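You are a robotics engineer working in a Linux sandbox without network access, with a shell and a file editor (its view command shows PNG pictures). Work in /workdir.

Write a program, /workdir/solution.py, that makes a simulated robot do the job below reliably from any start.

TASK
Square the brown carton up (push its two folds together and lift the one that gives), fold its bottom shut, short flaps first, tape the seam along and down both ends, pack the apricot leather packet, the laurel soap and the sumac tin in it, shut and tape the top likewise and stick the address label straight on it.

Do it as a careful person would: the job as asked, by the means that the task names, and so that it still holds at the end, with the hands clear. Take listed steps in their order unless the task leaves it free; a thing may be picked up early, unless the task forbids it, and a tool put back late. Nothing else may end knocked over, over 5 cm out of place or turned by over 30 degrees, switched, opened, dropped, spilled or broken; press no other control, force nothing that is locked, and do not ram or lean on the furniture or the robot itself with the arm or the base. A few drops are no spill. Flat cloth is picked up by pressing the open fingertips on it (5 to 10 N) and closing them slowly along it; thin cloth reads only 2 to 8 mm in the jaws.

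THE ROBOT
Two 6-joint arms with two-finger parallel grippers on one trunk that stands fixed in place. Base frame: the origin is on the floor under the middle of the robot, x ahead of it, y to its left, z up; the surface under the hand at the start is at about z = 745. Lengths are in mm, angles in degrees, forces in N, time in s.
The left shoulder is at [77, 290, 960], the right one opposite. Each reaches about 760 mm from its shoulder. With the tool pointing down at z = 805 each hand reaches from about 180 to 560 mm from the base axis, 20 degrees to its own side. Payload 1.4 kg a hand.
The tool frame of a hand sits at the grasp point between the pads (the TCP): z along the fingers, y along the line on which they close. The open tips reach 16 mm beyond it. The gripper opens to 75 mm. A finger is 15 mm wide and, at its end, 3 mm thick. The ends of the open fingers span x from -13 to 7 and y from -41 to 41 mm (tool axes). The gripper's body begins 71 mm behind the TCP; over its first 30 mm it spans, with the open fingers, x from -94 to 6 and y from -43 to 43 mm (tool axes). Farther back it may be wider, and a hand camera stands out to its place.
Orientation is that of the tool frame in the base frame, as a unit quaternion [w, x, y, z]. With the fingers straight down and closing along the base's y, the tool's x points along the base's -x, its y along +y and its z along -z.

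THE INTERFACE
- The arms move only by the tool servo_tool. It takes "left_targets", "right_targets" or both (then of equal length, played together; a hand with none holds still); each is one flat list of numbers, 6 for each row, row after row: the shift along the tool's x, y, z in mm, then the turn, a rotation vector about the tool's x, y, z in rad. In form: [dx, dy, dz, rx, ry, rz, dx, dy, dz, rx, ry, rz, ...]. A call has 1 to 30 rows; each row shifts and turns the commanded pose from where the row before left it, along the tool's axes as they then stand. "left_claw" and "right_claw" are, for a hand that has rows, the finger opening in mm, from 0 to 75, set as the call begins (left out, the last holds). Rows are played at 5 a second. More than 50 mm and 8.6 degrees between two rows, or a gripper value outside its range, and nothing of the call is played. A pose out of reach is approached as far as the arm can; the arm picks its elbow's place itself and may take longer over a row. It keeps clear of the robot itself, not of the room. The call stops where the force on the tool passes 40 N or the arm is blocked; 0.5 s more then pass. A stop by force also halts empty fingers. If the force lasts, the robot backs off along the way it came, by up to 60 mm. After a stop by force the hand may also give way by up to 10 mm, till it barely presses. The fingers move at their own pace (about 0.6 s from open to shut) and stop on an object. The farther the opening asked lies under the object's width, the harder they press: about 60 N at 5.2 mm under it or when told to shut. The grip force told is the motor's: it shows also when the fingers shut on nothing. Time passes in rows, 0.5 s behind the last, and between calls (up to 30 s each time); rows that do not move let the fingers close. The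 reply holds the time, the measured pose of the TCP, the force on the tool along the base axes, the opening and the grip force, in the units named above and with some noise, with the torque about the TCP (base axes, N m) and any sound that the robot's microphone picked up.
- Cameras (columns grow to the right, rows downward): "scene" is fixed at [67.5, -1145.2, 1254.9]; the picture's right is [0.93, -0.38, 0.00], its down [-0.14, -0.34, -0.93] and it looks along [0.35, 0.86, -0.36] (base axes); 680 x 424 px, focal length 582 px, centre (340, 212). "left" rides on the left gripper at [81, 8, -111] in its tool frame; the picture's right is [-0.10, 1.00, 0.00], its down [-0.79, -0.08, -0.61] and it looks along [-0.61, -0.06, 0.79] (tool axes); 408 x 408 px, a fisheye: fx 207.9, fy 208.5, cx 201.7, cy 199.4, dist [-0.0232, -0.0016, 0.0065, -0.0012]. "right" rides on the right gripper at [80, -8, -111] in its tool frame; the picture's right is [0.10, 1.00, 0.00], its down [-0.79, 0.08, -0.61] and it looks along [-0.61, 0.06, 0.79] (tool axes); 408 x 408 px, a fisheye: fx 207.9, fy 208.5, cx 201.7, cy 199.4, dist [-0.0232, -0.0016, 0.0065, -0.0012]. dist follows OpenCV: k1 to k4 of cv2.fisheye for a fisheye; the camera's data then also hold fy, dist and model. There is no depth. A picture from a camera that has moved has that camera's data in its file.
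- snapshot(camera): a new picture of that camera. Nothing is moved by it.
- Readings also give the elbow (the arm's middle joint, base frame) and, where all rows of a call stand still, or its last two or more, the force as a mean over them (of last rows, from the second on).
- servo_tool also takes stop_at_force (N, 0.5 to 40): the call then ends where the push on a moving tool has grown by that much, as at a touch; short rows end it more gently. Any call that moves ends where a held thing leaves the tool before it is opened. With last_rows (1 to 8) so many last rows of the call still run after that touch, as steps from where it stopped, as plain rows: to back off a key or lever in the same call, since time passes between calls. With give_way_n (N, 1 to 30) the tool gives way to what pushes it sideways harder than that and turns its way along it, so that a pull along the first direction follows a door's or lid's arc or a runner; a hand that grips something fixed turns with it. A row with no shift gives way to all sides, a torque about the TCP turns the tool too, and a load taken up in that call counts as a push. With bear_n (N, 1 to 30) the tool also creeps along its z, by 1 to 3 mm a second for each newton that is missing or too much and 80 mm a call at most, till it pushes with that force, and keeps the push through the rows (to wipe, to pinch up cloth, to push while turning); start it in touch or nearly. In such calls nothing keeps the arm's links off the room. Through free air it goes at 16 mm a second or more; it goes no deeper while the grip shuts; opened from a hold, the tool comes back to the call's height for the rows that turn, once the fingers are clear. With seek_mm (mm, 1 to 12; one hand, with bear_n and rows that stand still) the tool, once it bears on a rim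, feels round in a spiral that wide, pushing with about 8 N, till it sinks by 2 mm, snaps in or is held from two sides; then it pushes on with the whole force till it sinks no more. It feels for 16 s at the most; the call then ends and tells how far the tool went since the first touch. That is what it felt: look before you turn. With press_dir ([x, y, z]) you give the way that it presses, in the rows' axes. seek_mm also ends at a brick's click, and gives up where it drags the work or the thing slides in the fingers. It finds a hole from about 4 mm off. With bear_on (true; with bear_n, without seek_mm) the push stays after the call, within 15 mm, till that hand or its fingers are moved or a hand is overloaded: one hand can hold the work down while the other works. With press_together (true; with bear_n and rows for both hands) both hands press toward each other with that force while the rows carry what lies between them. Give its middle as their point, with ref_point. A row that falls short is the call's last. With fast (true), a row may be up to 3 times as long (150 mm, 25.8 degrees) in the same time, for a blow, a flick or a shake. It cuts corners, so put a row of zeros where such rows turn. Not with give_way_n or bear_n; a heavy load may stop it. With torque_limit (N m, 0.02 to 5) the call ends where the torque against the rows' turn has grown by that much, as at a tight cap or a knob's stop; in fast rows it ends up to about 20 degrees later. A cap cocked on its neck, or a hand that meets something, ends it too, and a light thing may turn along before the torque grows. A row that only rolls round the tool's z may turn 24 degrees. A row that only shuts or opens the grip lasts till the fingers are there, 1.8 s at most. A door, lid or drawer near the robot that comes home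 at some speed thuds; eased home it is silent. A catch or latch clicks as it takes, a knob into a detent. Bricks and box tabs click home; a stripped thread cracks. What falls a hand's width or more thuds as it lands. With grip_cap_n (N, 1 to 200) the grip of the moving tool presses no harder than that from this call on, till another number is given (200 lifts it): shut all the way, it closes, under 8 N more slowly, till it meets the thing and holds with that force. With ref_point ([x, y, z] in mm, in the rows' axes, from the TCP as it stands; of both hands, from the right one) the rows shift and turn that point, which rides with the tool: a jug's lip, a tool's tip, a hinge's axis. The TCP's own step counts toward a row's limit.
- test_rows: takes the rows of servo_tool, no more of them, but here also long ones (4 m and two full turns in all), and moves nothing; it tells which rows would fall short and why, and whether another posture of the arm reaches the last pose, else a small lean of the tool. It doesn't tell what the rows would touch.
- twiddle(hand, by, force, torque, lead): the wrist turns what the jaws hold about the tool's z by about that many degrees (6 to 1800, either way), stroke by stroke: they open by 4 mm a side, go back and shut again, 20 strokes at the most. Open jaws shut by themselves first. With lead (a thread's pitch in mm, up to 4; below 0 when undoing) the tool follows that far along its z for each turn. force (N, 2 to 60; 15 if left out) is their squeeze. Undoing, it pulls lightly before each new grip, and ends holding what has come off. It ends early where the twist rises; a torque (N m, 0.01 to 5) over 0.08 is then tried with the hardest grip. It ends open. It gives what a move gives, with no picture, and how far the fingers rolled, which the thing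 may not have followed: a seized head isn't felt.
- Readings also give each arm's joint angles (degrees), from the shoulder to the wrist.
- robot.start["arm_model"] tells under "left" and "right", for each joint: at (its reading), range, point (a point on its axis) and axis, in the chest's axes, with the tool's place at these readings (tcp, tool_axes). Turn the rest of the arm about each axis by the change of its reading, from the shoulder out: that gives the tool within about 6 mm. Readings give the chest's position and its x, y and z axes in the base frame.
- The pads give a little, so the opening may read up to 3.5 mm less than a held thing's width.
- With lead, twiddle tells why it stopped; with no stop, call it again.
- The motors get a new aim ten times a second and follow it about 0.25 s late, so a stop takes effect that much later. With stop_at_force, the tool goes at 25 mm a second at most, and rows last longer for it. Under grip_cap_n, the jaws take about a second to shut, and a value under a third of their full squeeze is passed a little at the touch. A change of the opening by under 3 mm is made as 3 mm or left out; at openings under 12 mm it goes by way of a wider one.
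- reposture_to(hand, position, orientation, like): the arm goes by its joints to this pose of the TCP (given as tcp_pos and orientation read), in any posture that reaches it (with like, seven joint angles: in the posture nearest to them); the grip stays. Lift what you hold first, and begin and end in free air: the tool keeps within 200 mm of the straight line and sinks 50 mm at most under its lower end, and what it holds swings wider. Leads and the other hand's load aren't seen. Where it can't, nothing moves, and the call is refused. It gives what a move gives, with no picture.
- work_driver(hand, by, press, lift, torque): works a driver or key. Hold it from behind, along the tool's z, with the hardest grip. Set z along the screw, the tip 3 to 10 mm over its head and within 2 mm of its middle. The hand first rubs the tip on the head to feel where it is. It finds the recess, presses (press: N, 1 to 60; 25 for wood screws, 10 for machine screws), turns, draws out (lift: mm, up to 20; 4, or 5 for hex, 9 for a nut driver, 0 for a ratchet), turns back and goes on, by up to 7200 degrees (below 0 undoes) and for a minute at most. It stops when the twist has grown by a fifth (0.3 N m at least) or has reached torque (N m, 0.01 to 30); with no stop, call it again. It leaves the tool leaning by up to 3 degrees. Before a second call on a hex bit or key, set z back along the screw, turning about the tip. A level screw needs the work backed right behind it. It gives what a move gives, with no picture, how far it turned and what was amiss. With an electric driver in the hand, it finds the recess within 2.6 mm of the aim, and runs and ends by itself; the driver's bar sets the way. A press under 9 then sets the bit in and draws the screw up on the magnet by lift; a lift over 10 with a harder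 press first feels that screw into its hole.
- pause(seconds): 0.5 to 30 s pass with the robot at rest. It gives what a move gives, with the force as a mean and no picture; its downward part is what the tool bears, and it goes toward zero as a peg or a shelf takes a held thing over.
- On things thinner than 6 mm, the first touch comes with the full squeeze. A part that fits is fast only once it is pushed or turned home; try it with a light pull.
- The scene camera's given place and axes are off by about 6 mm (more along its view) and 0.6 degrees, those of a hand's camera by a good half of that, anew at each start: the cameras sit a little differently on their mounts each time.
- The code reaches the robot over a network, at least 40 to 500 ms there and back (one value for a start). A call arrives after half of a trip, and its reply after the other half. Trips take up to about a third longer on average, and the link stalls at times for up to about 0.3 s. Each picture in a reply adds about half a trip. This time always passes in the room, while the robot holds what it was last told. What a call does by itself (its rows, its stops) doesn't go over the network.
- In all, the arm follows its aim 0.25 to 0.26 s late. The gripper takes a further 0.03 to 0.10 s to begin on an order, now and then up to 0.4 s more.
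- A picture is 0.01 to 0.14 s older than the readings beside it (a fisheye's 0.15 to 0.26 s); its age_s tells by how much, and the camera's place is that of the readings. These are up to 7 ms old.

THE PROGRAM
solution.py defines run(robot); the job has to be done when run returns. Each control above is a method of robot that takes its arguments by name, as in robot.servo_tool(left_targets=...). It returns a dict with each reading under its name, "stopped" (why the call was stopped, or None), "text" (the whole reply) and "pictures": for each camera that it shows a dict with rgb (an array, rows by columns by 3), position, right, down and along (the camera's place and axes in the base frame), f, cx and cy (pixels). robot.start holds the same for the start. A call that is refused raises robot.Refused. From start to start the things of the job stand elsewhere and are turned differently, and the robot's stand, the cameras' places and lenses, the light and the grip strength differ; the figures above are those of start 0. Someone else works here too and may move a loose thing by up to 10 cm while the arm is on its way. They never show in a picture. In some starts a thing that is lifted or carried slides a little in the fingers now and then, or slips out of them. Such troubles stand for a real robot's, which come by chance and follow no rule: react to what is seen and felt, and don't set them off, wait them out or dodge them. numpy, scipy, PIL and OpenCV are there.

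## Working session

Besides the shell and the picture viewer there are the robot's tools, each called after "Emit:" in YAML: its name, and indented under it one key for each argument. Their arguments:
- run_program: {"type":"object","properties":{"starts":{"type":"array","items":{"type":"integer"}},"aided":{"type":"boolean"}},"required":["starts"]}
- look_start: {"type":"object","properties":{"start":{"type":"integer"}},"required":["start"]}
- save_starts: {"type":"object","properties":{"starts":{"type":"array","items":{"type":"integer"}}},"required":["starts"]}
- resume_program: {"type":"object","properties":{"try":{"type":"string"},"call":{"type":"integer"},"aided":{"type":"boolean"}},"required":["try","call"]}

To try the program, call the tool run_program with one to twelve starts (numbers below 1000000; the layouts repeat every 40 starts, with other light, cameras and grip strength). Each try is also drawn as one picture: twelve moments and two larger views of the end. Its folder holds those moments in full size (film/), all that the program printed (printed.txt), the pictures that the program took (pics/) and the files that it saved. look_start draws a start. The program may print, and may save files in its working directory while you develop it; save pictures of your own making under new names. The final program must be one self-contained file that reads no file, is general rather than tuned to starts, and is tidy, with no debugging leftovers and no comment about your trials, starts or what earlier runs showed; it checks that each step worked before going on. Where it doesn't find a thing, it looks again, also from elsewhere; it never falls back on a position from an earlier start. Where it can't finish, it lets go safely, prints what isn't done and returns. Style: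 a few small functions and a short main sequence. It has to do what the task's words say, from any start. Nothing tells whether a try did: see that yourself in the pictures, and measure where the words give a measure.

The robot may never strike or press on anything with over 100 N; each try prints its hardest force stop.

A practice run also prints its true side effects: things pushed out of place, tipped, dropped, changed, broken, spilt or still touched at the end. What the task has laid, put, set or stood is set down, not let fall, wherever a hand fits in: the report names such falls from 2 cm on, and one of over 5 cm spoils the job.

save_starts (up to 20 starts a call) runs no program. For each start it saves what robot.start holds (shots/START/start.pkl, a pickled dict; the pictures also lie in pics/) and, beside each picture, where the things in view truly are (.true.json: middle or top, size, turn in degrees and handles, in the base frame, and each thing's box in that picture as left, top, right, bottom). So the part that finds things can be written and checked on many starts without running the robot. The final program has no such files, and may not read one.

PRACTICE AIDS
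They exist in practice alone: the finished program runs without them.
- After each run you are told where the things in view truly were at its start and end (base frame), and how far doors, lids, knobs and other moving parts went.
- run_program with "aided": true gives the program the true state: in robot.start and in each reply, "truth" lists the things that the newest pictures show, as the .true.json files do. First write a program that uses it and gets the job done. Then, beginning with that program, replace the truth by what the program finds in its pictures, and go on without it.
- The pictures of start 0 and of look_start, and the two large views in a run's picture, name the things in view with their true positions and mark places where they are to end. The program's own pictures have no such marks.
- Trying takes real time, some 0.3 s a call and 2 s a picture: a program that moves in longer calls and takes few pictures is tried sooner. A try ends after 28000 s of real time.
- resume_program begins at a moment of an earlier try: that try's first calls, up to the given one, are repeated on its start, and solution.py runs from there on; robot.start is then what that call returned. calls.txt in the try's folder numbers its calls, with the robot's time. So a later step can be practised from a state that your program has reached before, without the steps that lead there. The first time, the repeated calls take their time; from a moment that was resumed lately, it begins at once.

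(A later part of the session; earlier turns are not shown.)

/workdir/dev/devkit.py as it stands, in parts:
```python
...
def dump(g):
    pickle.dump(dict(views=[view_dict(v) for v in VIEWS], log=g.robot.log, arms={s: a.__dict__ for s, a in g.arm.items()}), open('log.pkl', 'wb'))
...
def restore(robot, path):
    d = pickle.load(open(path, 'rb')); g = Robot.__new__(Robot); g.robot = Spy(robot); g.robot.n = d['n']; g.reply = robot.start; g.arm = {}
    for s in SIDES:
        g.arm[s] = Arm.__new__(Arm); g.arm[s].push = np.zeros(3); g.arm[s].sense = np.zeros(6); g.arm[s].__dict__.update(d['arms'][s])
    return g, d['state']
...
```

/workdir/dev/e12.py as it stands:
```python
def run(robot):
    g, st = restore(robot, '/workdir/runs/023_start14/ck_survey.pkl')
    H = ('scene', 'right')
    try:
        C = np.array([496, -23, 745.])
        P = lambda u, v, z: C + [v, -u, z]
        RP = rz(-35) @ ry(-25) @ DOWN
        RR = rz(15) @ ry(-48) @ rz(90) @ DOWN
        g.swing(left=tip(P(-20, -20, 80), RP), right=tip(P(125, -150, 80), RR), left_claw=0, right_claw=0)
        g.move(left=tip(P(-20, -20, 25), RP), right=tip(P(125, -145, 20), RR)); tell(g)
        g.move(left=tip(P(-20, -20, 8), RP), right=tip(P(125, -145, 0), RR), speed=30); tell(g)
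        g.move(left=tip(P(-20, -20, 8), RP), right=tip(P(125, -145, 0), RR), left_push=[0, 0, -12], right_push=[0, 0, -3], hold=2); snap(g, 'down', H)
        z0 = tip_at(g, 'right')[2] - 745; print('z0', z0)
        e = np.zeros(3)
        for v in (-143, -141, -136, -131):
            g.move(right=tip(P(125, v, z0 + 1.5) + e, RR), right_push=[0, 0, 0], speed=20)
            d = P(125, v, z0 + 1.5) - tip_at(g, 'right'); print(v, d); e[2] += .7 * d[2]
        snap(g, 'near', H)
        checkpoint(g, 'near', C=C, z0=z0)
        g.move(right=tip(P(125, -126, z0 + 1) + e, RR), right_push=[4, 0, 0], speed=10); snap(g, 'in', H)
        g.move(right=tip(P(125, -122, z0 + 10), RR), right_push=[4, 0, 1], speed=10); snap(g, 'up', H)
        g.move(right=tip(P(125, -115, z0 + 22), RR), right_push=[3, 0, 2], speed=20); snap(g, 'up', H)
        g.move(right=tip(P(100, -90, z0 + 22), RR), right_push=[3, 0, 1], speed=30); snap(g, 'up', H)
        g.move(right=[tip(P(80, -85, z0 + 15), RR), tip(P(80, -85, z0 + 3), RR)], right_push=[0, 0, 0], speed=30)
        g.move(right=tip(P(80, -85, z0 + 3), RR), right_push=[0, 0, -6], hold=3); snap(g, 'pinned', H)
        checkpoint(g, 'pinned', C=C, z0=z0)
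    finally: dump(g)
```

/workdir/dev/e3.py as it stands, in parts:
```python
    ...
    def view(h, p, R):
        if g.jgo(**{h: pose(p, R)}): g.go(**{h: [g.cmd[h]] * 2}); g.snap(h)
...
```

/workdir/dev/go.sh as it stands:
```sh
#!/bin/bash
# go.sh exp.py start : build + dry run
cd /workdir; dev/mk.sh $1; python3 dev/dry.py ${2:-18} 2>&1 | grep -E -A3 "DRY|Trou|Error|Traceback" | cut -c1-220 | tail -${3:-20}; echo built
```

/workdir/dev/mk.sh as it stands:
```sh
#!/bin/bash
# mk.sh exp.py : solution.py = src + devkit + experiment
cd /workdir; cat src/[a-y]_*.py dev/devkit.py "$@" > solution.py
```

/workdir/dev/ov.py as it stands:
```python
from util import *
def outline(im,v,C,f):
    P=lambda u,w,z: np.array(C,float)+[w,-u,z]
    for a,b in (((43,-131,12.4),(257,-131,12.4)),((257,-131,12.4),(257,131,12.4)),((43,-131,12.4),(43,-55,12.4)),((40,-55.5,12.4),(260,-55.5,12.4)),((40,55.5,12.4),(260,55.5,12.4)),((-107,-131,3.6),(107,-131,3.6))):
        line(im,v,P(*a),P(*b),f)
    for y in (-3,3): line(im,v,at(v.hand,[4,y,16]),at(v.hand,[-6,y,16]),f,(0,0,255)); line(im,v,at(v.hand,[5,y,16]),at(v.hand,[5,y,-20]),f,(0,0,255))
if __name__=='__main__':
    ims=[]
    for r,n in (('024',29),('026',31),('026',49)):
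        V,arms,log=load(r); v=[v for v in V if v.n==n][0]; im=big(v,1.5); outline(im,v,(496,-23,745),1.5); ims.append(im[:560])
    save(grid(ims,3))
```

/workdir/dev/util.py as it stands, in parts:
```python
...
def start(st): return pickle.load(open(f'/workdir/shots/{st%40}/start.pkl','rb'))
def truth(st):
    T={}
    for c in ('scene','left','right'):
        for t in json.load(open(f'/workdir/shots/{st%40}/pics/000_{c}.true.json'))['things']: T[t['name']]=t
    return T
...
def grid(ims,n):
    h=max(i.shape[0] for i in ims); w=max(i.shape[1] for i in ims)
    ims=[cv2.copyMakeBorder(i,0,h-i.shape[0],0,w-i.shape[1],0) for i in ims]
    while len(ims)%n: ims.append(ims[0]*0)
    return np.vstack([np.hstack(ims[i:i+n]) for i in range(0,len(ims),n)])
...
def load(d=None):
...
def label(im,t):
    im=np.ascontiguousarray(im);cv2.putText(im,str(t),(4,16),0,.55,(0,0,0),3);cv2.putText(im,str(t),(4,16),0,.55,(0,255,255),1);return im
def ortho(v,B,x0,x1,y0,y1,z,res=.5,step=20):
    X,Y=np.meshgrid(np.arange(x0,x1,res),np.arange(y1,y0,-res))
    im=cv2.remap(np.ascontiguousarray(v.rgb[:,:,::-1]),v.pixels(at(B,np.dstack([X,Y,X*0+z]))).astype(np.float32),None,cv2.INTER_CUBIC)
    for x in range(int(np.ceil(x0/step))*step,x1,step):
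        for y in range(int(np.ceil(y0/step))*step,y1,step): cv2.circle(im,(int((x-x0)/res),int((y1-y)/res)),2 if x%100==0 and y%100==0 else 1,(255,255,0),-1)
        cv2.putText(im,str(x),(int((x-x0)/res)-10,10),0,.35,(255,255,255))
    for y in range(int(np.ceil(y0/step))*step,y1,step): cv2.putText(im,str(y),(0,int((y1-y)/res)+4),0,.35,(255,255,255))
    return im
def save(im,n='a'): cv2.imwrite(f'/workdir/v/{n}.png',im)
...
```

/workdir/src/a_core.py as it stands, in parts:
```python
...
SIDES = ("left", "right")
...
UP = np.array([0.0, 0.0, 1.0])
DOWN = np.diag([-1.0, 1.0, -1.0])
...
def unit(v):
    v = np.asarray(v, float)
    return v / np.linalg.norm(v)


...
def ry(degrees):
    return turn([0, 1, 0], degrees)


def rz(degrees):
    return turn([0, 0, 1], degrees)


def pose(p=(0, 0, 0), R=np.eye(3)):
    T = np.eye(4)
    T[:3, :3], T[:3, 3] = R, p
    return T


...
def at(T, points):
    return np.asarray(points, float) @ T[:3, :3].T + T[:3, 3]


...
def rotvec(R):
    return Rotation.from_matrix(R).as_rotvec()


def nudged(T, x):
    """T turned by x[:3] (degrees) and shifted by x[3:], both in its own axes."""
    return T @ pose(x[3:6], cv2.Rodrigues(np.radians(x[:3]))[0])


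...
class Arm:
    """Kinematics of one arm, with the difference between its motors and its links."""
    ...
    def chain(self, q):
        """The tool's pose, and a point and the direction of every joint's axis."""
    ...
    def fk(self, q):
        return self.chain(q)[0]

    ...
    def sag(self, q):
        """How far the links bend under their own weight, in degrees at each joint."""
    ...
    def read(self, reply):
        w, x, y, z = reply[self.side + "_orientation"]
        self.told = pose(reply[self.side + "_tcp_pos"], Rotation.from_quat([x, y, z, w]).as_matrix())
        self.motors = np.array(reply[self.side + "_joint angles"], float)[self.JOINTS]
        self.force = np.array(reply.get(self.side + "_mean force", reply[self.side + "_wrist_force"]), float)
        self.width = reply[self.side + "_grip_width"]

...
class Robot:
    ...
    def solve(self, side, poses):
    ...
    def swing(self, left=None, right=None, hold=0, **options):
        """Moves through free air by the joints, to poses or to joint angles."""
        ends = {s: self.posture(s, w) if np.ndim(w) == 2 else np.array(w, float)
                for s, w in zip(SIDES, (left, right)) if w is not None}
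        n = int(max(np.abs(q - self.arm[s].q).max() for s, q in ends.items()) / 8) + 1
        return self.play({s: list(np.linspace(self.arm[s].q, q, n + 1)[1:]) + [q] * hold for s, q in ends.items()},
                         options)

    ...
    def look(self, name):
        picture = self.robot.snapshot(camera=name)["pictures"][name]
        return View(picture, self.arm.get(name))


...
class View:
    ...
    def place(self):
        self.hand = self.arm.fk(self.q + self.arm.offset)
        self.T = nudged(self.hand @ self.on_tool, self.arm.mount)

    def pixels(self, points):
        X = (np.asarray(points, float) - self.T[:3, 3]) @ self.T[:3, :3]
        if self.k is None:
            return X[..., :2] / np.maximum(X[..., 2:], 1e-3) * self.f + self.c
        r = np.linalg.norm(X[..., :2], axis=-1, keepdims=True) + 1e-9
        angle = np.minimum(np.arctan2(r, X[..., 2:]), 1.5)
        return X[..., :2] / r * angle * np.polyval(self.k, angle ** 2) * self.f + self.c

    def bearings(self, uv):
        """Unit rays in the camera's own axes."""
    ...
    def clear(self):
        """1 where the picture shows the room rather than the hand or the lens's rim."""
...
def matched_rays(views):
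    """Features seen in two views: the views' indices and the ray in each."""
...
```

View /workdir/v/a.png

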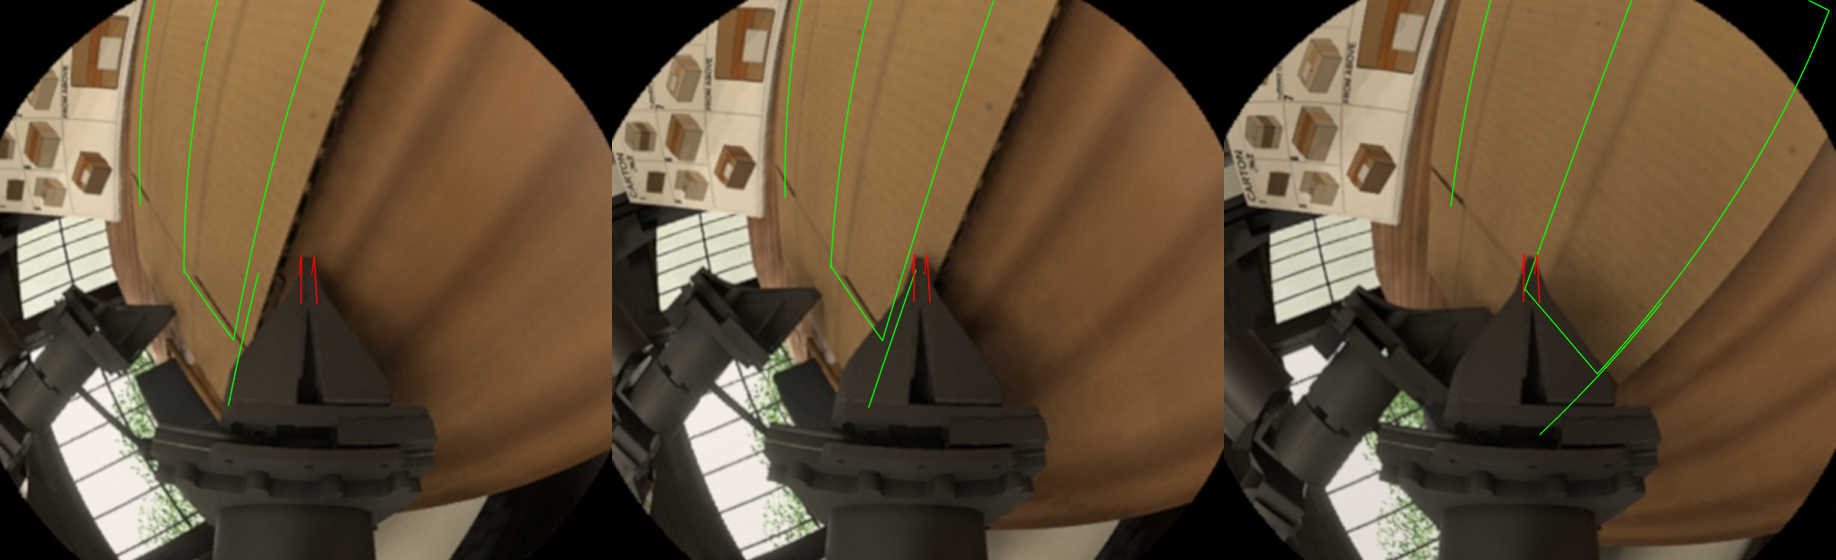

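```bash
cd /workdir/dev; cat > fit2.py <<'E'
from util import *
np.set_printoptions(precision=2)
P=lambda u,w,z: np.array([496.5,-23,745.])+[w,-u,z]
near=(P(43,-131,12.4),P(257,-131,12.4)); hinge=(P(40,-55.5,12.4),P(260,-55.5,12.4)); slot=(P(40,-131,12.4),P(40,131,12.4))
obs={('026',49):(1224,[(near,[(1630,375),(1780,215),(1822,145)]),(hinge,[(1585,150),(1650,15),(1555,215)]),(slot,[(1465,204),(1433,167),(1500,243)])],[(P(40,131,12.4),(1432,166)),(P(40,55.5,12.4),(1465,204))]),
     ('026',31):(612,[(near,[(1055,0),(997,130),(947,245)]),(slot,[(843,275),(878,322)])],[(P(40,-55.5,12.4),(843,275)),(P(40,131,12.4),(778,168)),(P(40,55.5,12.4),(795,195))])}
for (r,n),(x0,lines,pts) in obs.items():
    V,arms,log=load(r); v=[v for v in V if v.n==n][0]; a=v.arm; o=a.offset.copy(); T0=v.T.copy(); H0=v.hand.copy()
    px=lambda p:(np.array(p,float)-[x0,0]+.5)/1.5-.5
    def res(x):
        a.offset=o+x; v.place(); out=[]
        for (A,B),ps in lines:
            nrm=unit(np.cross(A-v.T[:3,3],B-A))
            out+=list(208*(v.bearings(px(ps))@v.T[:3,:3].T)@nrm)
        for X,p in pts: out+=list(v.pixels(X)-px(p))
        return np.r_[out,x/3]
    s=least_squares(res,np.zeros(6)); res(s.x)
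    print(v.q,o,a.sag(v.q)); print(s.x,np.abs(s.fun).max(),v.T[:3,3]-T0[:3,3],v.hand[:3,3]-H0[:3,3],np.degrees(rotvec(H0[:3,:3].T@v.hand[:3,:3])))
E
python3 fit2.py
```

```text
[ 41.9   27.9  145.88 -44.22 109.16 -68.7 ] [-0.32  0.21  0.5   2.56  1.99 -2.89] [ 0.    0.4   0.18  0.57 -0.14 -0.  ]
[ -0.16   7.41  -1.27 -11.28   0.01  -2.13] 6.533490449417662 [ 10.11   6.63 -17.81] [ 13.73  10.07 -10.29] [ 4.59 -1.3  -0.17]
[ 47.2   36.05 158.87 -64.83 111.84 -64.9 ] [-0.32  0.21  0.5   2.56  1.99 -2.89] [ 0.    0.35  0.07  0.57 -0.16 -0.  ]
[-0.91 -0.42 -2.74  2.41  0.73 -2.76] 1.9323518059799483 [12.76  6.36  7.16] [14.22  4.13  5.52] [ 0.9   1.16 -1.88]
```

```bash
cd /workdir; sed -n 1,200p dev/dry.py; cat dev/ba2.py | head -70
```

```text
"""Dry run: kinematic stand-in for the robot, to catch unreachable poses."""
import sys,pickle,json,numpy as np,os
from scipy.spatial.transform import Rotation as Rot
ns={}; exec(compile(open('/workdir/solution.py').read(),'solution','exec'),ns)
ns['calibrate']=lambda a,v:9999
class Fake:
    def __init__(s,st):
        s.start=pickle.load(open(f'/workdir/shots/{st%40}/start.pkl','rb')); s.r=dict(s.start); s.w=dict(left=75,right=75); s.n=0
        s.K={h:ns['Arm'](s.start,h) for h in ('left','right')}
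        s.T={h:s.K[h].told for h in s.K}; s.q={h:s.K[h].zero.copy() for h in s.K}
    def balls(s,h):
        F,p,d=s.K[h].chain(s.q[h]); w=s.w[h]/2
        L=[('cam',(81,8 if h=='left' else -8,-111),23),('stalk',(35,0,-118),10),('cyl',(-44,0,-130),30),('cyl',(-44,0,-100),32),('j5',(-44,0,-166),33)]
        L+=[('body',(x,y,-72),24) for x in (-18,-45,-73) for y in (-21,21)]+[('fing',(-1,k*w,10),6) for k in (-1,1)]+[('fing',(-15,k*(w+4),-22),16) for k in (-1,1)]+[('fing',(-30,k*(w+8),-48),20) for k in (-1,1)]
        B=[(n,ns['at'](F,c),r) for n,c,r in L]+[('j5m',p[4]+d[4]*10,36),('j4',p[3],38)]
        B+=[('fore',c,34) for c in np.linspace(p[2],p[3],6)]+[('upper',c,42) for c in np.linspace(p[1],p[2],6)]
        return B
    def servo_tool(s,**a):
        r=dict(s.r,pictures={},text=''); s.n+=1; said=set()
        def say(key,*t):
            if key not in said: said.add(key); print('DRY: call',s.n,key,*t)
        for h in s.K: s.w[h]=a.get(h+'_claw',s.w[h]); r[h+'_grip_width']=s.w[h]
        rows={h:np.reshape(a[h+'_targets'],(-1,6)) for h in s.K if h+'_targets' in a}
        for i in range(len(next(iter(rows.values())))):
            for h in rows:
                row=rows[h][i]
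                assert np.linalg.norm(row[:3])<50 and np.linalg.norm(row[3:])<np.radians(8.6),row
                s.T[h]=s.T[h]@ns['pose'](row[:3],Rot.from_rotvec(row[3:]).as_matrix())
                s.q[h],e=s.K[h].ik(s.T[h],s.q[h])
                if e>6: say('short '+h,s.T[h][:3,3],s.q[h],round(e))
            B={h:s.balls(h) for h in s.K}
            for h in rows:
                for n,c,rad in B[h]:
                    if n not in ('upper','fore') and np.hypot(max(c[0]-165,0),max(c[2]-885,0))<rad: say('body '+h+' '+n,c.round(),s.T[h][:3,3].round())
                    if n!='fing' and c[2]-rad<735: say('table '+h+' '+n,c.round())
            g=min((np.linalg.norm(c-c2)-r1-r2,n,n2) for n,c,r1 in B['left'] for n2,c2,r2 in B['right'])
            if g[0]<12: say('arms '+g[1]+'-'+g[2],round(g[0]),s.T['left'][:3,3].round(),s.T['right'][:3,3].round())
        for h in s.K:
            x,y,z,w=Rot.from_matrix(s.T[h][:3,:3]).as_quat()
            r[h+'_tcp_pos']=s.T[h][:3,3].copy(); r[h+'_orientation']=[w,x,y,z]; r[h+'_joint angles']=np.insert(s.q[h],2,0)
        s.r=r; return r
    def snapshot(s,camera): return dict(pictures={camera:s.start['pictures'][camera]},text='',stopped=None)
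    def pause(s,seconds): return s.r
ns['KNOWN'].update({k:dict(centre=[478,-118,756],now=0) for k in ('brown carton back wall','brown carton left wall')})
for c in ('scene','left','right'):
    for t in json.load(open(f'/workdir/shots/{int(sys.argv[1])%40}/pics/000_{c}.true.json'))['things']: ns['KNOWN'][t['name']]=t
f=Fake(int(sys.argv[1]))
_r=ns['restore']
def restore(robot,path):
    g,st=_r(robot,path)
    for h,a in g.arm.items(): f.T[h]=a.sent;f.q[h]=a.motors;f.w[h]=a.width;f.n=g.robot.n
    return g,st
ns['restore']=restore
os.chdir('/tmp'); ns['run'](f)
from ba1 import *
import ba1
x0=pickle.load(open('../v/x18.pkl','rb'))
e=epi(model(x0),np.ones(len(I),bool));rng=np.random.default_rng(0)
# balanced subsample
good=np.where(abs(e)<2)[0];rng.shuffle(good);cnt={};sel=[]
for g in good:
    k=(I[g],J[g]);cnt[k]=cnt.get(k,0)+1
    if cnt[k]<=6: sel.append(g)
sel=np.array(sel);print(len(sel))
def fkv(K,Q):
    T=np.tile(K.chest,(len(Q),1,1))
    for i in range(6):
        R=Rot.from_rotvec(np.radians(Q[:,i]-K.at[i])[:,None]*K.ax[i]).as_matrix();S=np.tile(np.eye(4),(len(Q),1,1));S[:,:3,:3]=R;S[:,:3,3]=K.pt[i]-R@K.pt[i];T=T@S
    return T@K.T0
H=np.array([v['h']=='right' for v in V]);Q=np.array([v['q'] for v in V]);TQ=np.array([v['tq'] for v in V]);DQ=np.sign([v['dq'] for v in V]);REL=np.array([v['rel'] for v in V])
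PL=np.where(abs(TQ)>.08,np.sign(TQ),-DQ)
camL,camR=V[-1]['cam'],V[0]['cam']
def res(x,pri):
    Ts=np.zeros((len(V),4,4));A=np.zeros((len(sel),3));B=A.copy()
    for k,(h,cam) in enumerate((('left',camL),('right',camR))):
        p=x[k*22:k*22+22];m=H==k
        dq=p[:6]+x[44:50]*TQ[m]+x[50:56]*PL[m]
        Ts[m]=pose(p[19:22])@fkv(K[h],Q[m]+dq)@REL[m]@pert(np.eye(4),p[6:12])
        for O,idx,c in ((A,I,2),(B,J,4)):
            mm=H[idx[sel]]==k;uv=pairs[sel[mm],c:c+2]
            O[mm]=cam.ray((uv-cam.c-p[13:15])*(1+p[12]/100)+cam.c,np.eye(4))
    a=np.einsum('nij,nj->ni',Ts[I[sel],:3,:3],A);b=np.einsum('nij,nj->ni',Ts[J[sel],:3,:3],B)
    t=Ts[J[sel],:3,3]-Ts[I[sel],:3,3];na=np.cross(t,a);nb=np.cross(t,b)
    return np.r_[208*(na*b).sum(1)/np.sqrt((na**2).sum(1)+(nb**2).sum(1)),x/pri]
x=np.zeros(56);x[:6]=x0[:6];x[22:28]=x0[30:36]
def rho(z):
    n=len(sel);r=np.empty((3,len(z)));r[0]=z;r[1]=1;r[2]=0;c=.25
    t=1+z[:n]/c;r[0,:n]=c*np.log(t);r[1,:n]=1/t;r[2,:n]=0;return r
for lens in (1e-4,1):
    pri=np.r_[np.tile(np.r_[[3]*6,[.35]*3,3,3,6,[lens]*3,[1e-4]*4,[1e-4]*3],2),[1]*6,[.3]*6]
    r=least_squares(res,x,loss=rho,x_scale=np.maximum(pri,.1),args=(pri,),max_nfev=40);x=r.x
    print(np.median(abs(r.fun)),r.cost);print(np.array2string(x[:44].reshape(2,22)[:,:15],precision=2),'\n',np.array2string(x[44:].reshape(2,6),precision=3))
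print(TQ.mean(0),TQ.std(0))
```

```bash
cd /workdir/dev; cat > gen1.py <<'E'
from util import *
S=start(14); A={s:Arm(S,s) for s in SIDES}; rng=np.random.default_rng(1)
def balls(h,q):
    F,p,d=A[h].chain(q)
    L=[((81,0,-111),23),((-44,0,-130),30),((-44,0,-166),36),((-1,40,10),6),((-1,-40,10),6)]+[((x,y,-72),24) for x in (-18,-73) for y in (-21,21)]
    return [(at(F,c),r) for c,r in L]+[(p[3],38)],[(c,34) for c in np.linspace(p[2],p[3],5)]
def ok(h,q):
    B,Fo=balls(h,q); k=1 if h=='left' else -1
    for c,r in B+Fo:
        if c[2]-r<(850 if k>0 and c[1]>120 else 825) or c[0]+r>640 or k*c[1]-r<(-150 if 0 else 15) or c[1]+r>470: return False
    for c,r in B:
        if np.hypot(max(c[0]-165,0),max(c[2]-885,0))<r+10 or (c[0]<130+r and c[2]<1020+r): return False
    return True
out={}
for h in SIDES:
    k=1 if h=='left' else -1; Q=[np.array([10,22,84,73,90,0.])]
    while len(Q)<27:
        q=np.array([rng.uniform(-15,55),rng.uniform(-10,60),rng.uniform(50,165),rng.uniform(-70,84),rng.uniform(40,140),rng.uniform(-110,110)])
        if len(Q)%3==0: q[2]=rng.uniform(135,165)
        if not ok(h,q): continue
        F=A[h].fk(q); view=F[:3,:3]@[-.61,0,.79]; cam=at(F,[81,0,-111])
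        if view[2]>-.55: continue
        hit=cam+view*(745-cam[2])/view[2]
        if not(330<hit[0]<640 and -400<hit[1]<300): continue
        if all(ok(h,x) for x in np.linspace(Q[-1],q,10)): Q.append(q.round())
    out[h]=np.array(Q).astype(int).tolist(); print(np.array(Q).min(0),np.array(Q).max(0))
open('e14.py','w').write('QS = '+repr(out)+'''
def run(robot):
    g, st = restore(robot, '/workdir/runs/023_start14/ck_survey.pkl')
    try:
        for ql, qr in zip(QS['left'], QS['right']):
            g.swing(left=ql, right=qr, hold=2)
            for s in SIDES: v = g.look(s); v.sense = g.arm[s].sense; v.motors = g.arm[s].motors
    finally: dump(g)
''')
E
python3 gen1.py; cd ..; dev/go.sh dev/e14.py 14
```

```text
[ -13.  -10.   79.  -34.   45. -109.] [ 51.  37. 147.  76. 133. 100.]
[-11. -10.  52. -20.  44. -99.] [ 53.  50. 161.  83. 137. 106.]
built
```

```bash
cd /workdir; python3 - <<'E'
s=open('dev/e14.py').read()
s=s.replace("    finally: dump(g)","""        g.swing(left=[0, 9, 99, 72, 90, 0], right=[10, 22, 84, 73, 90, 0])
        for p, R in (([400, -150, 850], rz(15) @ ry(-55) @ rz(90)), ([360, -160, 810], rz(15) @ ry(-50) @ rz(90)), ([350, -150, 780], rz(15) @ ry(-48) @ rz(90)), ([400, -150, 800], rz(25) @ ry(-60) @ rz(-90)), ([400, -100, 790], rz(25) @ ry(-30)), ([400, -100, 790], rz(0))):
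            g.swing(right=pose(p, R @ DOWN), hold=2); v = g.look('right'); v.sense = g.arm['right'].sense; v.motors = g.arm['right'].motors
    finally: dump(g)""")
open('dev/e14.py','w').write(s)
E
dev/go.sh dev/e14.py 14
```

```text
DRY: call 64 table right cam [ 244. -199.  758.]
built
```

```bash
cd /workdir; sed -i 's/(\[400, -150, 800\], rz(25) @ ry(-60) @ rz(-90))/([420, -150, 830], rz(25) @ ry(-50) @ rz(90))/' dev/e14.py; dev/go.sh dev/e14.py 14
```

```text
built
```

Emit:
resume_program:
  try: "023_start14"
  call: 25
  aided: true

```text
start 14: the program ran to its end; ended at 257 s after 101 calls; force stops 0; side effects: none; picture: runs/027_start14/film.png
truly, at the start (base frame, mm): apricot leather packet middle [402.0, 390.0, 760.0], turned -170.0 degrees; brown carton inside top [446.0, -24.0, 823.0], turned -90.0 degrees; laurel soap middle [360.0, -362.0, 766.0], turned -90.0 degrees; sumac tin middle [460.0, -366.0, 763.0], turned -94.0 degrees; address label middle [427.0, 255.0, 825.0], turned -170.0 degrees; brown carton back bottom flap middle [402.0, -174.0, 756.0], turned to 0.0 degrees (shut 90.0, open 0.0); brown carton right bottom flap middle [406.0, -209.0, 749.0], turned to -0.0 degrees (shut 90.0, open 0.0); brown carton left bottom flap middle [406.0, 11.0, 753.0], turned to 0.0 degrees (shut 90.0, open 0.0); label feeder middle [433.0, 222.0, 787.0], turned -170.0 degrees; brown carton front bottom flap middle [402.0, -24.0, 747.0], turned to 0.0 degrees (shut 90.0, open 0.0); brown carton back wall middle [496.0, -173.0, 756.0], turned to 178.0 degrees (shut 90.0, open 0.0); brown carton right wall middle [496.0, -209.0, 749.0], turned to 2.0 degrees (shut 90.0, open 0.0); brown carton left wall middle [495.0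, 12.0, 753.0], turned to 2.0 degrees (shut 90.0, open 0.0); label tray middle [420.0, 297.0, 751.0], turned -170.0 degrees; brown carton back top flap middle [590.0, -173.0, 756.0], turned to 0.0 degrees (shut 90.0, open 0.0); brown carton right top flap middle [586.0, -208.0, 749.0], turned to -0.0 degrees (shut 90.0, open 0.0)
truly, at the end (base frame, mm): brown carton middle [546.0, -9.0, 747.0], turned -90.0 degrees; apricot leather packet middle [402.0, 390.0, 760.0], turned -170.0 degrees; brown carton inside top [496.0, -9.0, 823.0], turned -90.0 degrees; laurel soap middle [360.0, -362.0, 766.0], turned -90.0 degrees; sumac tin middle [460.0, -366.0, 763.0], turned -94.0 degrees; address label middle [427.0, 255.0, 825.0], turned -170.0 degrees; brown carton back bottom flap middle [451.0, -158.0, 756.0], turned to -0.2 degrees (shut 90.0, open 0.0); brown carton front bottom flap middle [452.0, -8.0, 747.0], turned to 0.1 degrees (shut 90.0, open 0.0); brown carton right bottom flap middle [455.0, -193.0, 749.0], turned to 0.0 degrees (shut 90.0, open 0.0); brown carton left bottom flap middle [456.0, 27.0, 753.0], turned to 0.2 degrees (shut 90.0, open 0.0); brown carton back wall middle [545.0, -159.0, 756.0], turned to 178.0 degrees (shut 90.0, open 0.0); brown carton right wall middle [545.0, -194.0, 749.0], turned to 2.0 degrees (shut 90.0, open 0.0); brown carton left wall middle [546.0, 26.0, 753.0], turned to 2.0 degrees (shut 90.0, open 0.0); label feeder middle [433.0, 222.0, 787.0], turned -170.0 degrees; label tray middle [420.0, 297.0, 751.0], turned -170.0 degrees; brown carton back top flap middle [639.0, -159.0, 756.0], turned to -0.0 degrees (shut 90.0, open 0.0)
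truly, parts that move: brown carton back bottom flap turns from 90 (shut) to 0 (open) degrees: 0 at the start, -0.2 to 0 on the way, -0.2 at the end; brown carton right bottom flap turns from 90 (shut) to 0 (open) degrees: -0 at the start, -0 to -0 on the way, 0 at the end; brown carton left bottom flap turns from 90 (shut) to 0 (open) degrees: 0 at the start, 0 to 0.2 on the way, 0.2 at the end; brown carton front bottom flap turns from 90 (shut) to 0 (open) degrees: 0 at the start, 0 to 0.1 on the way, 0.1 at the end; brown carton back wall turns from 90 (shut) to 0 (open) degrees: 178 at the start, 177.9 to 178 on the way, 178 at the end; brown carton right wall turns from 90 (shut) to 0 (open) degrees: 2 at the start, 2 to 2.1 on the way, 2 at the end; brown carton left wall turns from 90 (shut) to 0 (open) degrees: 2 at the start, 2 to 2.1 on the way, 2 at the end; brown carton back top flap turns from 90 (shut) to 0 (open) degrees: 0 at the start, 0 to 0 on the way, -0 at the end
```

```bash
cd /workdir/dev; cat > ba3.py <<'E'
from util import *
import time
np.set_printoptions(precision=2)
def prep():
    V0,_,_=load('023'); V1,arms,_=load('027')
    V=[v for v in V0 if v.arm]+V1[:-4]
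    for v in V:
        v.arm=arms[v.arm.side]; m=v.q.copy()
        for _ in range(4): m=v.q-v.arm.sag(m)
        v.motors=m
        if not hasattr(v,'sense'): v.sense=np.zeros(6)
        F,p,dirs=v.arm.chain(m)
        centres=np.array([(p[1]+p[2])/2,(p[2]+p[3])/2,p[4],p[5],at(F,[-44,0,-100])]); w=np.outer([1.5,1,.45,.4,.6],-9.81e-3*UP)
        v.tq=np.array([np.cross(centres[max(j-1,0):]-p[j],w[max(j-1,0):]).sum(0)@dirs[j] for j in range(6)])
    t=time.time(); M=matched_rays(V); print(len(M[0]),time.time()-t)
    pickle.dump((M,[dict(side=v.arm.side,m=v.motors,tq=v.tq,sense=v.sense,on=v.on_tool) for v in V],{s:a.__dict__ for s,a in arms.items()}),open('../v/m27.pkl','wb'))
if not os.path.exists('../v/m27.pkl'): prep()
(I,J,A,B),V,arms=pickle.load(open('../v/m27.pkl','rb'))
H=np.array([v['side']=='right' for v in V]);Q=np.array([v['m'] for v in V]);TQ=np.array([v['tq'] for v in V]);SE=np.array([v['sense'] for v in V]);ON=np.array([v['on'] for v in V])
rng=np.random.default_rng(0); o=rng.permutation(len(I)); cnt={}; sel=[]
for g in o:
    k=(I[g],J[g]); cnt[k]=cnt.get(k,0)+1
    if cnt[k]<=8: sel.append(g)
I,J,A,B=I[sel],J[sel],A[sel],B[sel]
def fkv(a,Q,geo):
    T=np.tile(a['chest'],(len(Q),1,1))
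    for i in range(6):
        ax=unit(a['axis'][i]+np.radians(geo[i,:3])); pt=a['point'][i]+geo[i,3:]
        R=Rotation.from_rotvec(np.radians(Q[:,i]-a['zero'][i])[:,None]*ax).as_matrix();S=np.tile(np.eye(4),(len(Q),1,1));S[:,:3,:3]=R;S[:,:3,3]=pt-R@pt;T=T@S
    return T@a['tool']
MID=np.array([15,20,100,40,90,0.])
def fit(terms,quiet=False):
    pri=dict(off=np.tile([1,.5,.5,2,2,4.],(2,1)),mount=np.tile([.3,.3,.3,3,3,6.],(2,1)),**terms)
    keys=list(pri); sp=np.concatenate([np.ravel(pri[k]) for k in keys])
    def unpack(x):
        out={};i=0
        for k in keys: n=np.size(pri[k]); out[k]=(x*sp)[i:i+n].reshape(np.shape(pri[k])); i+=n
        return out
    def res(x):
        p=unpack(x); T=np.zeros((len(V),4,4)); z=np.zeros((2,6))
        for k,s in enumerate(SIDES):
            m=H==k; d=np.radians(Q[m]-MID); get=lambda n:np.broadcast_to(p.get(n,z),(2,6))[k]
            dq=p['off'][k]+(Arm.FLEX+get('flex'))*TQ[m]+(Arm.PLAY+get('play'))*np.tanh(TQ[m]/.08)+get('gain')*np.sin(d)+get('cos')*(np.cos(d)-1)+get('sense')*SE[m]+get('s2')*np.sin(2*d)+get('c2')*np.cos(2*d)
            T[m]=fkv(arms[s],Q[m]+dq,p['geo'][k] if 'geo' in p else np.zeros((6,6)))@ON[m]@nudged(np.eye(4),p['mount'][k])
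        ra,rb=np.einsum('nij,nj->ni',T[I,:3,:3],A),np.einsum('nij,nj->ni',T[J,:3,:3],B)
        na,nb=(np.cross(T[J,:3,3]-T[I,:3,3],r) for r in (ra,rb))
        return 208*(na*rb).sum(1)/np.sqrt((na**2).sum(1)+(nb**2).sum(1))
    x=np.zeros(len(sp)); E=np.eye(len(x))
    for scale in (12,6,3,2,1,1,.6,.6,.6,.4):
        r=res(x); Jm=np.column_stack([(res(x+1e-3*e)-r)/1e-3 for e in E]); step=0*x
        for _ in range(6):
            w=1/(1+((r+Jm@step)/scale)**2)/(2*scale)**2; step=-np.linalg.solve(Jm.T*w@Jm+E,Jm.T*w@r+x)
        x+=step
    r=res(x); p=unpack(x); print(list(terms),len(r),'cost',np.log(1+(r/.5)**2).clip(0,4).sum().round(),'in',(abs(r)<1).sum(),(abs(r)<.4).sum())
    if not quiet:
        for k in p: print('  ',k,*np.atleast_2d(p[k]))
    return p,r
if __name__=='__main__':
    o=np.ones((2,6))
    fit({})
    fit(dict(flex=np.array([.1,.1,.1,.5,1,2]),play=np.ones(6)*.5,sense=np.ones(6)*.5))
    fit(dict(gain=o*2))
    fit(dict(gain=o*2,cos=o*2,flex=np.array([.1,.1,.1,.5,1,2]),play=np.ones(6)*.5,sense=np.ones(6)*.5))
    fit(dict(geo=np.tile([.5,.5,.5,3,3,3],(2,6,1))),True)
E
time python3 ba3.py
```

```text
51762 7.099783658981323
[] 17074 cost 29323.0 in 10071 6245
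   off [ 2.48 -0.05 -0.42  0.06  2.66  3.76] [-0.57 -0.22  0.8   2.78  1.92 -2.95]
   mount [-0.    0.02  0.   -0.25  0.51 -3.21] [-0.27  0.07  0.04 -0.82  1.55  2.93]
['flex', 'play', 'sense'] 17074 cost 28139.0 in 10419 7029
   off [ 2.38  0.18 -0.54 -0.08  2.68  3.74] [-0.64  0.1   0.55  2.69  1.94 -2.93]
   mount [-0.01  0.01  0.   -0.29  0.6  -4.06] [-0.26  0.09  0.02 -0.95  1.86  2.05]
   flex [ 0.   -0.02 -0.05 -0.03 -0.26 -0.01]
   play [ 0.    0.28  0.01  0.1   0.   -0.01]
   sense [-0.13 -0.   -0.01 -0.02 -0.02 -0.04]
['gain'] 17074 cost 28948.0 in 10190 6491
   off [ 2.1   0.26 -0.7   0.05  2.68  3.74] [-0.46  0.54 -0.31  3.07  1.94 -2.98]
   mount [-0.01  0.03  0.01 -0.4   0.49 -4.23] [-0.24  0.07  0.04 -0.87  0.99  2.63]
   gain [-0.12  0.21  0.27  0.17  0.17  0.02] [-0.19 -0.1   0.27  0.1  -0.02 -0.05]
['gain', 'cos', 'flex', 'play', 'sense'] 17074 cost 27894.0 in 10487 7223
   off [ 2.02 -0.04 -0.37 -0.01  2.65  3.7 ] [-0.49  0.25  0.22  2.64  1.96 -2.88]
   mount [ 0.    0.03  0.01 -0.41  0.32 -4.31] [-0.22  0.08 -0.   -0.84  0.62  2.64]
   gain [ 0.11 -0.04  0.32  0.33  0.26  0.01] [ 0.04 -0.4   0.33  0.31  0.06 -0.03]
   cos [-0.2   0.5  -0.29  0.27 -0.19  0.  ] [ 0.2   0.12 -0.08 -0.01 -0.08  0.11]
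   flex [ 0.    0.03 -0.08  0.22  0.17 -0.01]
   play [ 0.    0.21 -0.16  0.04  0.02 -0.01]
   sense [-0.13 -0.01 -0.   -0.   -0.01 -0.04]
['geo'] 17074 cost 28483.0 in 10314 6793
real	0m18.086s
user	0m29.147s
sys	0m0.474s
```

```bash
cd /workdir/dev; cat > ov2.py <<'E'
from ov import *
V0,_,_=load('023'); V1,_,_=load('027'); ims=[]
for v in [V0[1],V0[9],V0[0],V1[-7],V1[-6],V1[-5]]:
    im=ortho(v,np.eye(4),340,650,-300,110,757.4,res=.8,step=50)
    for a,b in (((365,-66),(365,-280)),((365,-280),(627,-280)),((440.5,-63),(440.5,-283)),((551.5,-63),(551.5,-283)),((365,-63),(627,-63))):
        for s in np.linspace(0,1,12):
            p=np.array(a)*(1-s)+np.array(b)*s; cv2.circle(im,(int(round((p[0]-340)/.8)),int(round((110-p[1])/.8))),1,(0,255,0),-1)
    ims.append(label(im,v.q.round())); 
save(grid(ims,3))
E
python3 ov2.py
```

```text
(no output)
```

View /workdir/v/a.png

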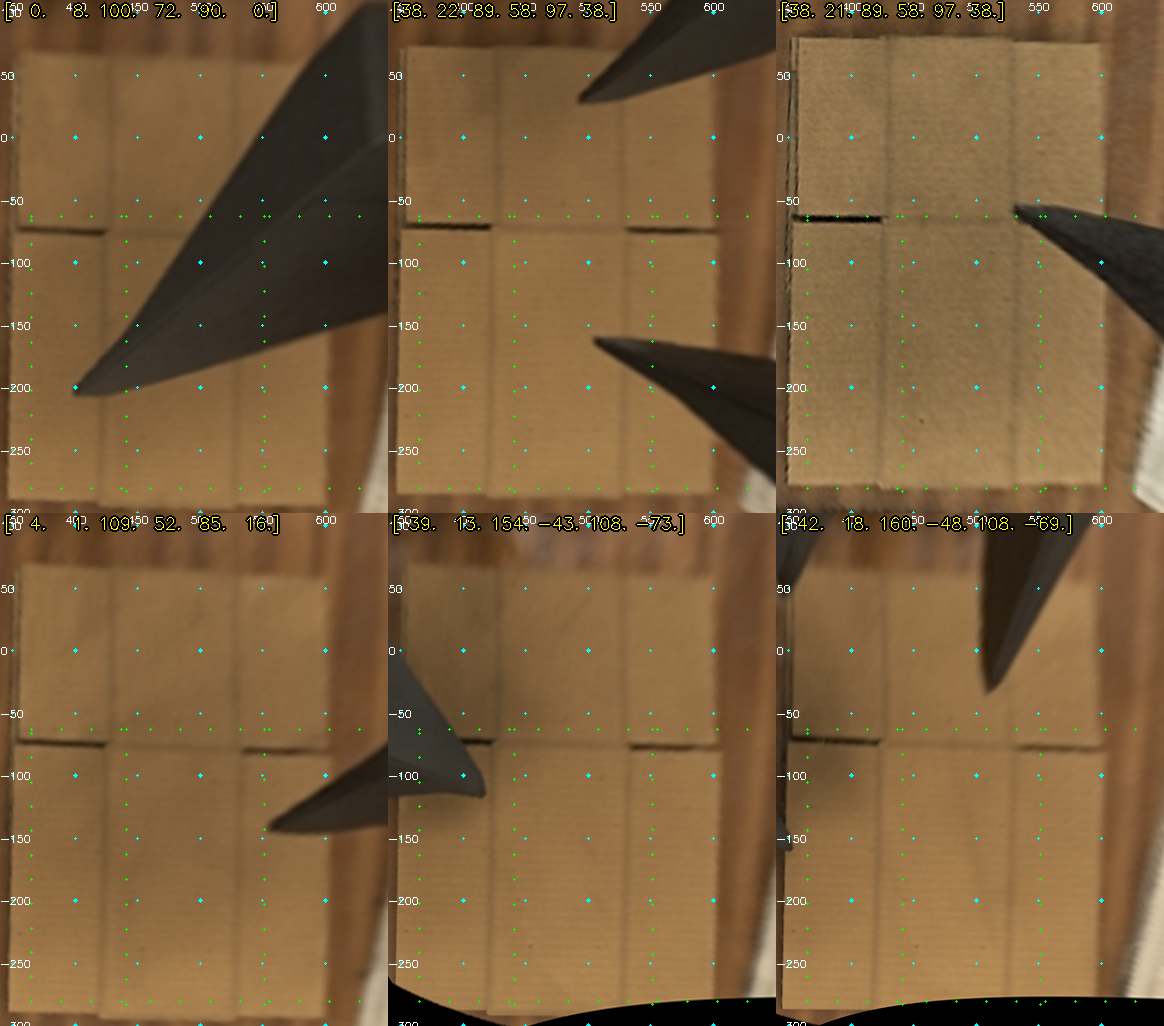

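```bash
cd /workdir/dev; cat > tri.py <<'E'
from util import *
np.set_printoptions(precision=2)
def cloud(V):
    i,j,a,b=matched_rays(V); T=np.array([v.T for v in V])
    ra,rb=np.einsum('nij,nj->ni',T[i,:3,:3],a),np.einsum('nij,nj->ni',T[j,:3,:3],b); t=T[j,:3,3]-T[i,:3,3]
    n=np.cross(ra,rb); s=(np.cross(t,rb)*n).sum(1)/(n*n).sum(1); X=T[i,:3,3]+ra*s[:,None]
    miss=abs((t*n).sum(1))/np.linalg.norm(n,axis=1)
    k=(miss<1.5)&(np.linalg.norm(n,axis=1)>.25)&(s>0)&(s<700)
    side=np.array([v.arm.side=='right' for v in V])
    return X[k],(side[i].astype(int)+side[j])[k]
if __name__=='__main__':
  for r in ('023','027','008'):
    V,arms,_=load(r); V=[v for v in V if v.arm]; X,S=cloud(V[:-4] if r=='027' else V)
    k=abs(X[:,2]-745)<25; print(r,k.sum(),np.histogram(X[k,2],np.arange(730,764,2))[0])
    for x0 in (250,350,450,550,650):
        row=[]
        for y0 in (-500,-350,-200,-50,100,250):
            m=k&(X[:,0]>x0-50)&(X[:,0]<x0+50)&(abs(X[:,1]-y0)<75); row.append('%6.1f(%3d)'%(np.median(X[m,2]),m.sum()) if m.sum()>3 else ' '*11)
        print(x0,*row)
E
python3 tri.py; python3 -c "
from util import *
for st in (0,14,18): S=start(st); print(S['chest position'],S['chest axes'],S['arm_model']['right']['point'][:2],S['arm_model']['left']['point'][:2])"
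```

```text
023 189 [ 4  4 14 16 10 17 10 13 16 10 16 14 11  6  2  5]
250                                                                        
350  745.8(  4)  748.9(  6)                          747.8(  5)            
450              742.9( 16)              751.1(  9)                        
550              745.5(  9)                                                
650                          751.1( 19)  740.5(  6)  739.2( 13)  738.0(  8)
027 1866 [ 26  27  56  55  88 135 162 134 115 165 159 143 121 120  64  55]
250  746.4( 29)  745.1( 57)  748.1( 14)  741.5(  5)  747.1( 21)  746.1(  5)
350  746.8( 13)  744.6(129)  750.0( 30)  753.9( 34)  752.2( 75)  751.3( 34)
450              746.3(229)  753.4( 37)  752.5( 51)  747.0( 32)            
550  741.7(  4)  743.8(126)  751.2( 10)  750.2( 90)  749.6( 21)  751.5(  5)
650  737.3(  4)  740.1( 67)  756.1(256)  740.0( 50)  740.7( 38)  740.9( 57)
008 188 [ 2  4  4  9  9  6  4  5 10 10 13 14 20 26  6  7]
250  750.4(  6)              753.9(  4)                                    
350                          757.2( 28)  756.1(  8)  743.1(  4)  768.3( 33)
450              749.3(  4)                          746.5(  5)            
550              757.1(  5)  752.1(  7)                                    
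650                          739.4( 13)  755.9( 22)                        
[-0.0, 0.2, 960.1] [[1.0, -0.0002, 0.0], [0.0002, 1.0, 0.0], [0.0, 0.0, 1.0]] [[60.0, -300.0, -40.9], [77.9, -291.1, 0.0]] [[60.0, 300.0, -40.9], [77.1, 289.7, 0.0]]
[-0.1, -0.1, 960.0] [[1.0, -0.0002, 0.0], [0.0002, 1.0, 0.0], [0.0, 0.0, 1.0]] [[60.0, -300.0, -40.9], [78.1, -291.6, 0.0]] [[60.0, 300.0, -40.9], [75.2, 287.0, 0.0]]
[-0.2, 0.1, 960.0] [[1.0, -0.0002, 0.0], [0.0002, 1.0, 0.0], [0.0, 0.0, 1.0]] [[60.0, -300.0, -40.9], [75.2, -287.0, 0.0]] [[60.0, 300.0, -40.9], [74.9, 286.7, 0.0]]
```

```bash
cd /workdir/dev; cat > tri2.py <<'E'
from tri import *
V,arms,_=load('027'); V=V[:-4]
arms['left'].offset=np.array([2.48,-.05,-.42,.06,2.66,3.76]); arms['right'].offset=np.array([-.57,-.22,.8,2.78,1.92,-2.95])
arms['left'].mount=np.array([0,.02,0,-.25,.51,-3.21]); arms['right'].mount=np.array([-.27,.07,.04,-.82,1.55,2.93])
for v in V: v.place()
for z in (757.4,):
  ims=[]
  for side in SIDES:
    X,Y=np.meshgrid(np.arange(150,750,1.),np.arange(480,-620,-1.)); st=[]
    for v in V:
        if v.arm.side!=side: continue
        uv=v.pixels(np.dstack([X,Y,X*0+z])).astype(np.float32)
        im=cv2.remap(v.rgb,uv,None,cv2.INTER_LINEAR).astype(np.float16); im[cv2.remap(v.clear(),uv,None,cv2.INTER_NEAREST)==0]=np.nan; st.append(im)
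    im=np.nan_to_num(np.nanmedian(np.array(st),0)).astype(np.uint8)[:,:,::-1].copy()
    P=lambda x,y:(int(x-150),int(480-y))
    cv2.rectangle(im,P(365,87),P(627,-283),(0,255,0),1)
    for t in truth(14).values():
        if t['name'] in('laurel soap','sumac tin','apricot leather packet'): cv2.drawMarker(im,P(*t['centre'][:2]),(255,255,0),0,14,1)
    ims.append(np.rot90(im))
save(np.vstack(ims))
X,S=cloud(V); k=abs(X[:,2]-745)<25
for x0 in (250,350,450,550,650):
    row=[]
    for y0 in (-500,-350,-200,-50,100,250):
        m=k&(X[:,0]>x0-50)&(X[:,0]<x0+50)&(abs(X[:,1]-y0)<75); row.append('%6.1f(%3d)'%(np.median(X[m,2]),m.sum()) if m.sum()>3 else ' '*11)
    print(x0,*row)
E
python3 tri2.py 2>&1 | grep -v -i warn
```

```text
  im=np.nan_to_num(np.nanmedian(np.array(st),0)).astype(np.uint8)[:,:,::-1].copy()
250  747.9( 23)  745.1( 81)  743.6( 18)  741.2(  8)  745.1( 28)  745.8(  6)
350  748.8( 15)  744.9(137)  752.5( 39)  756.0( 48)  751.4( 69)  749.6( 30)
450              747.5(243)  755.1( 30)  752.8( 70)  747.4( 27)            
550  743.8(  9)  743.9(139)  751.5(  9)  751.4(107)  748.0( 24)            
650  736.6(  8)  738.0( 81)  755.2(352)  740.6( 81)  738.0( 55)  739.8( 51)
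```

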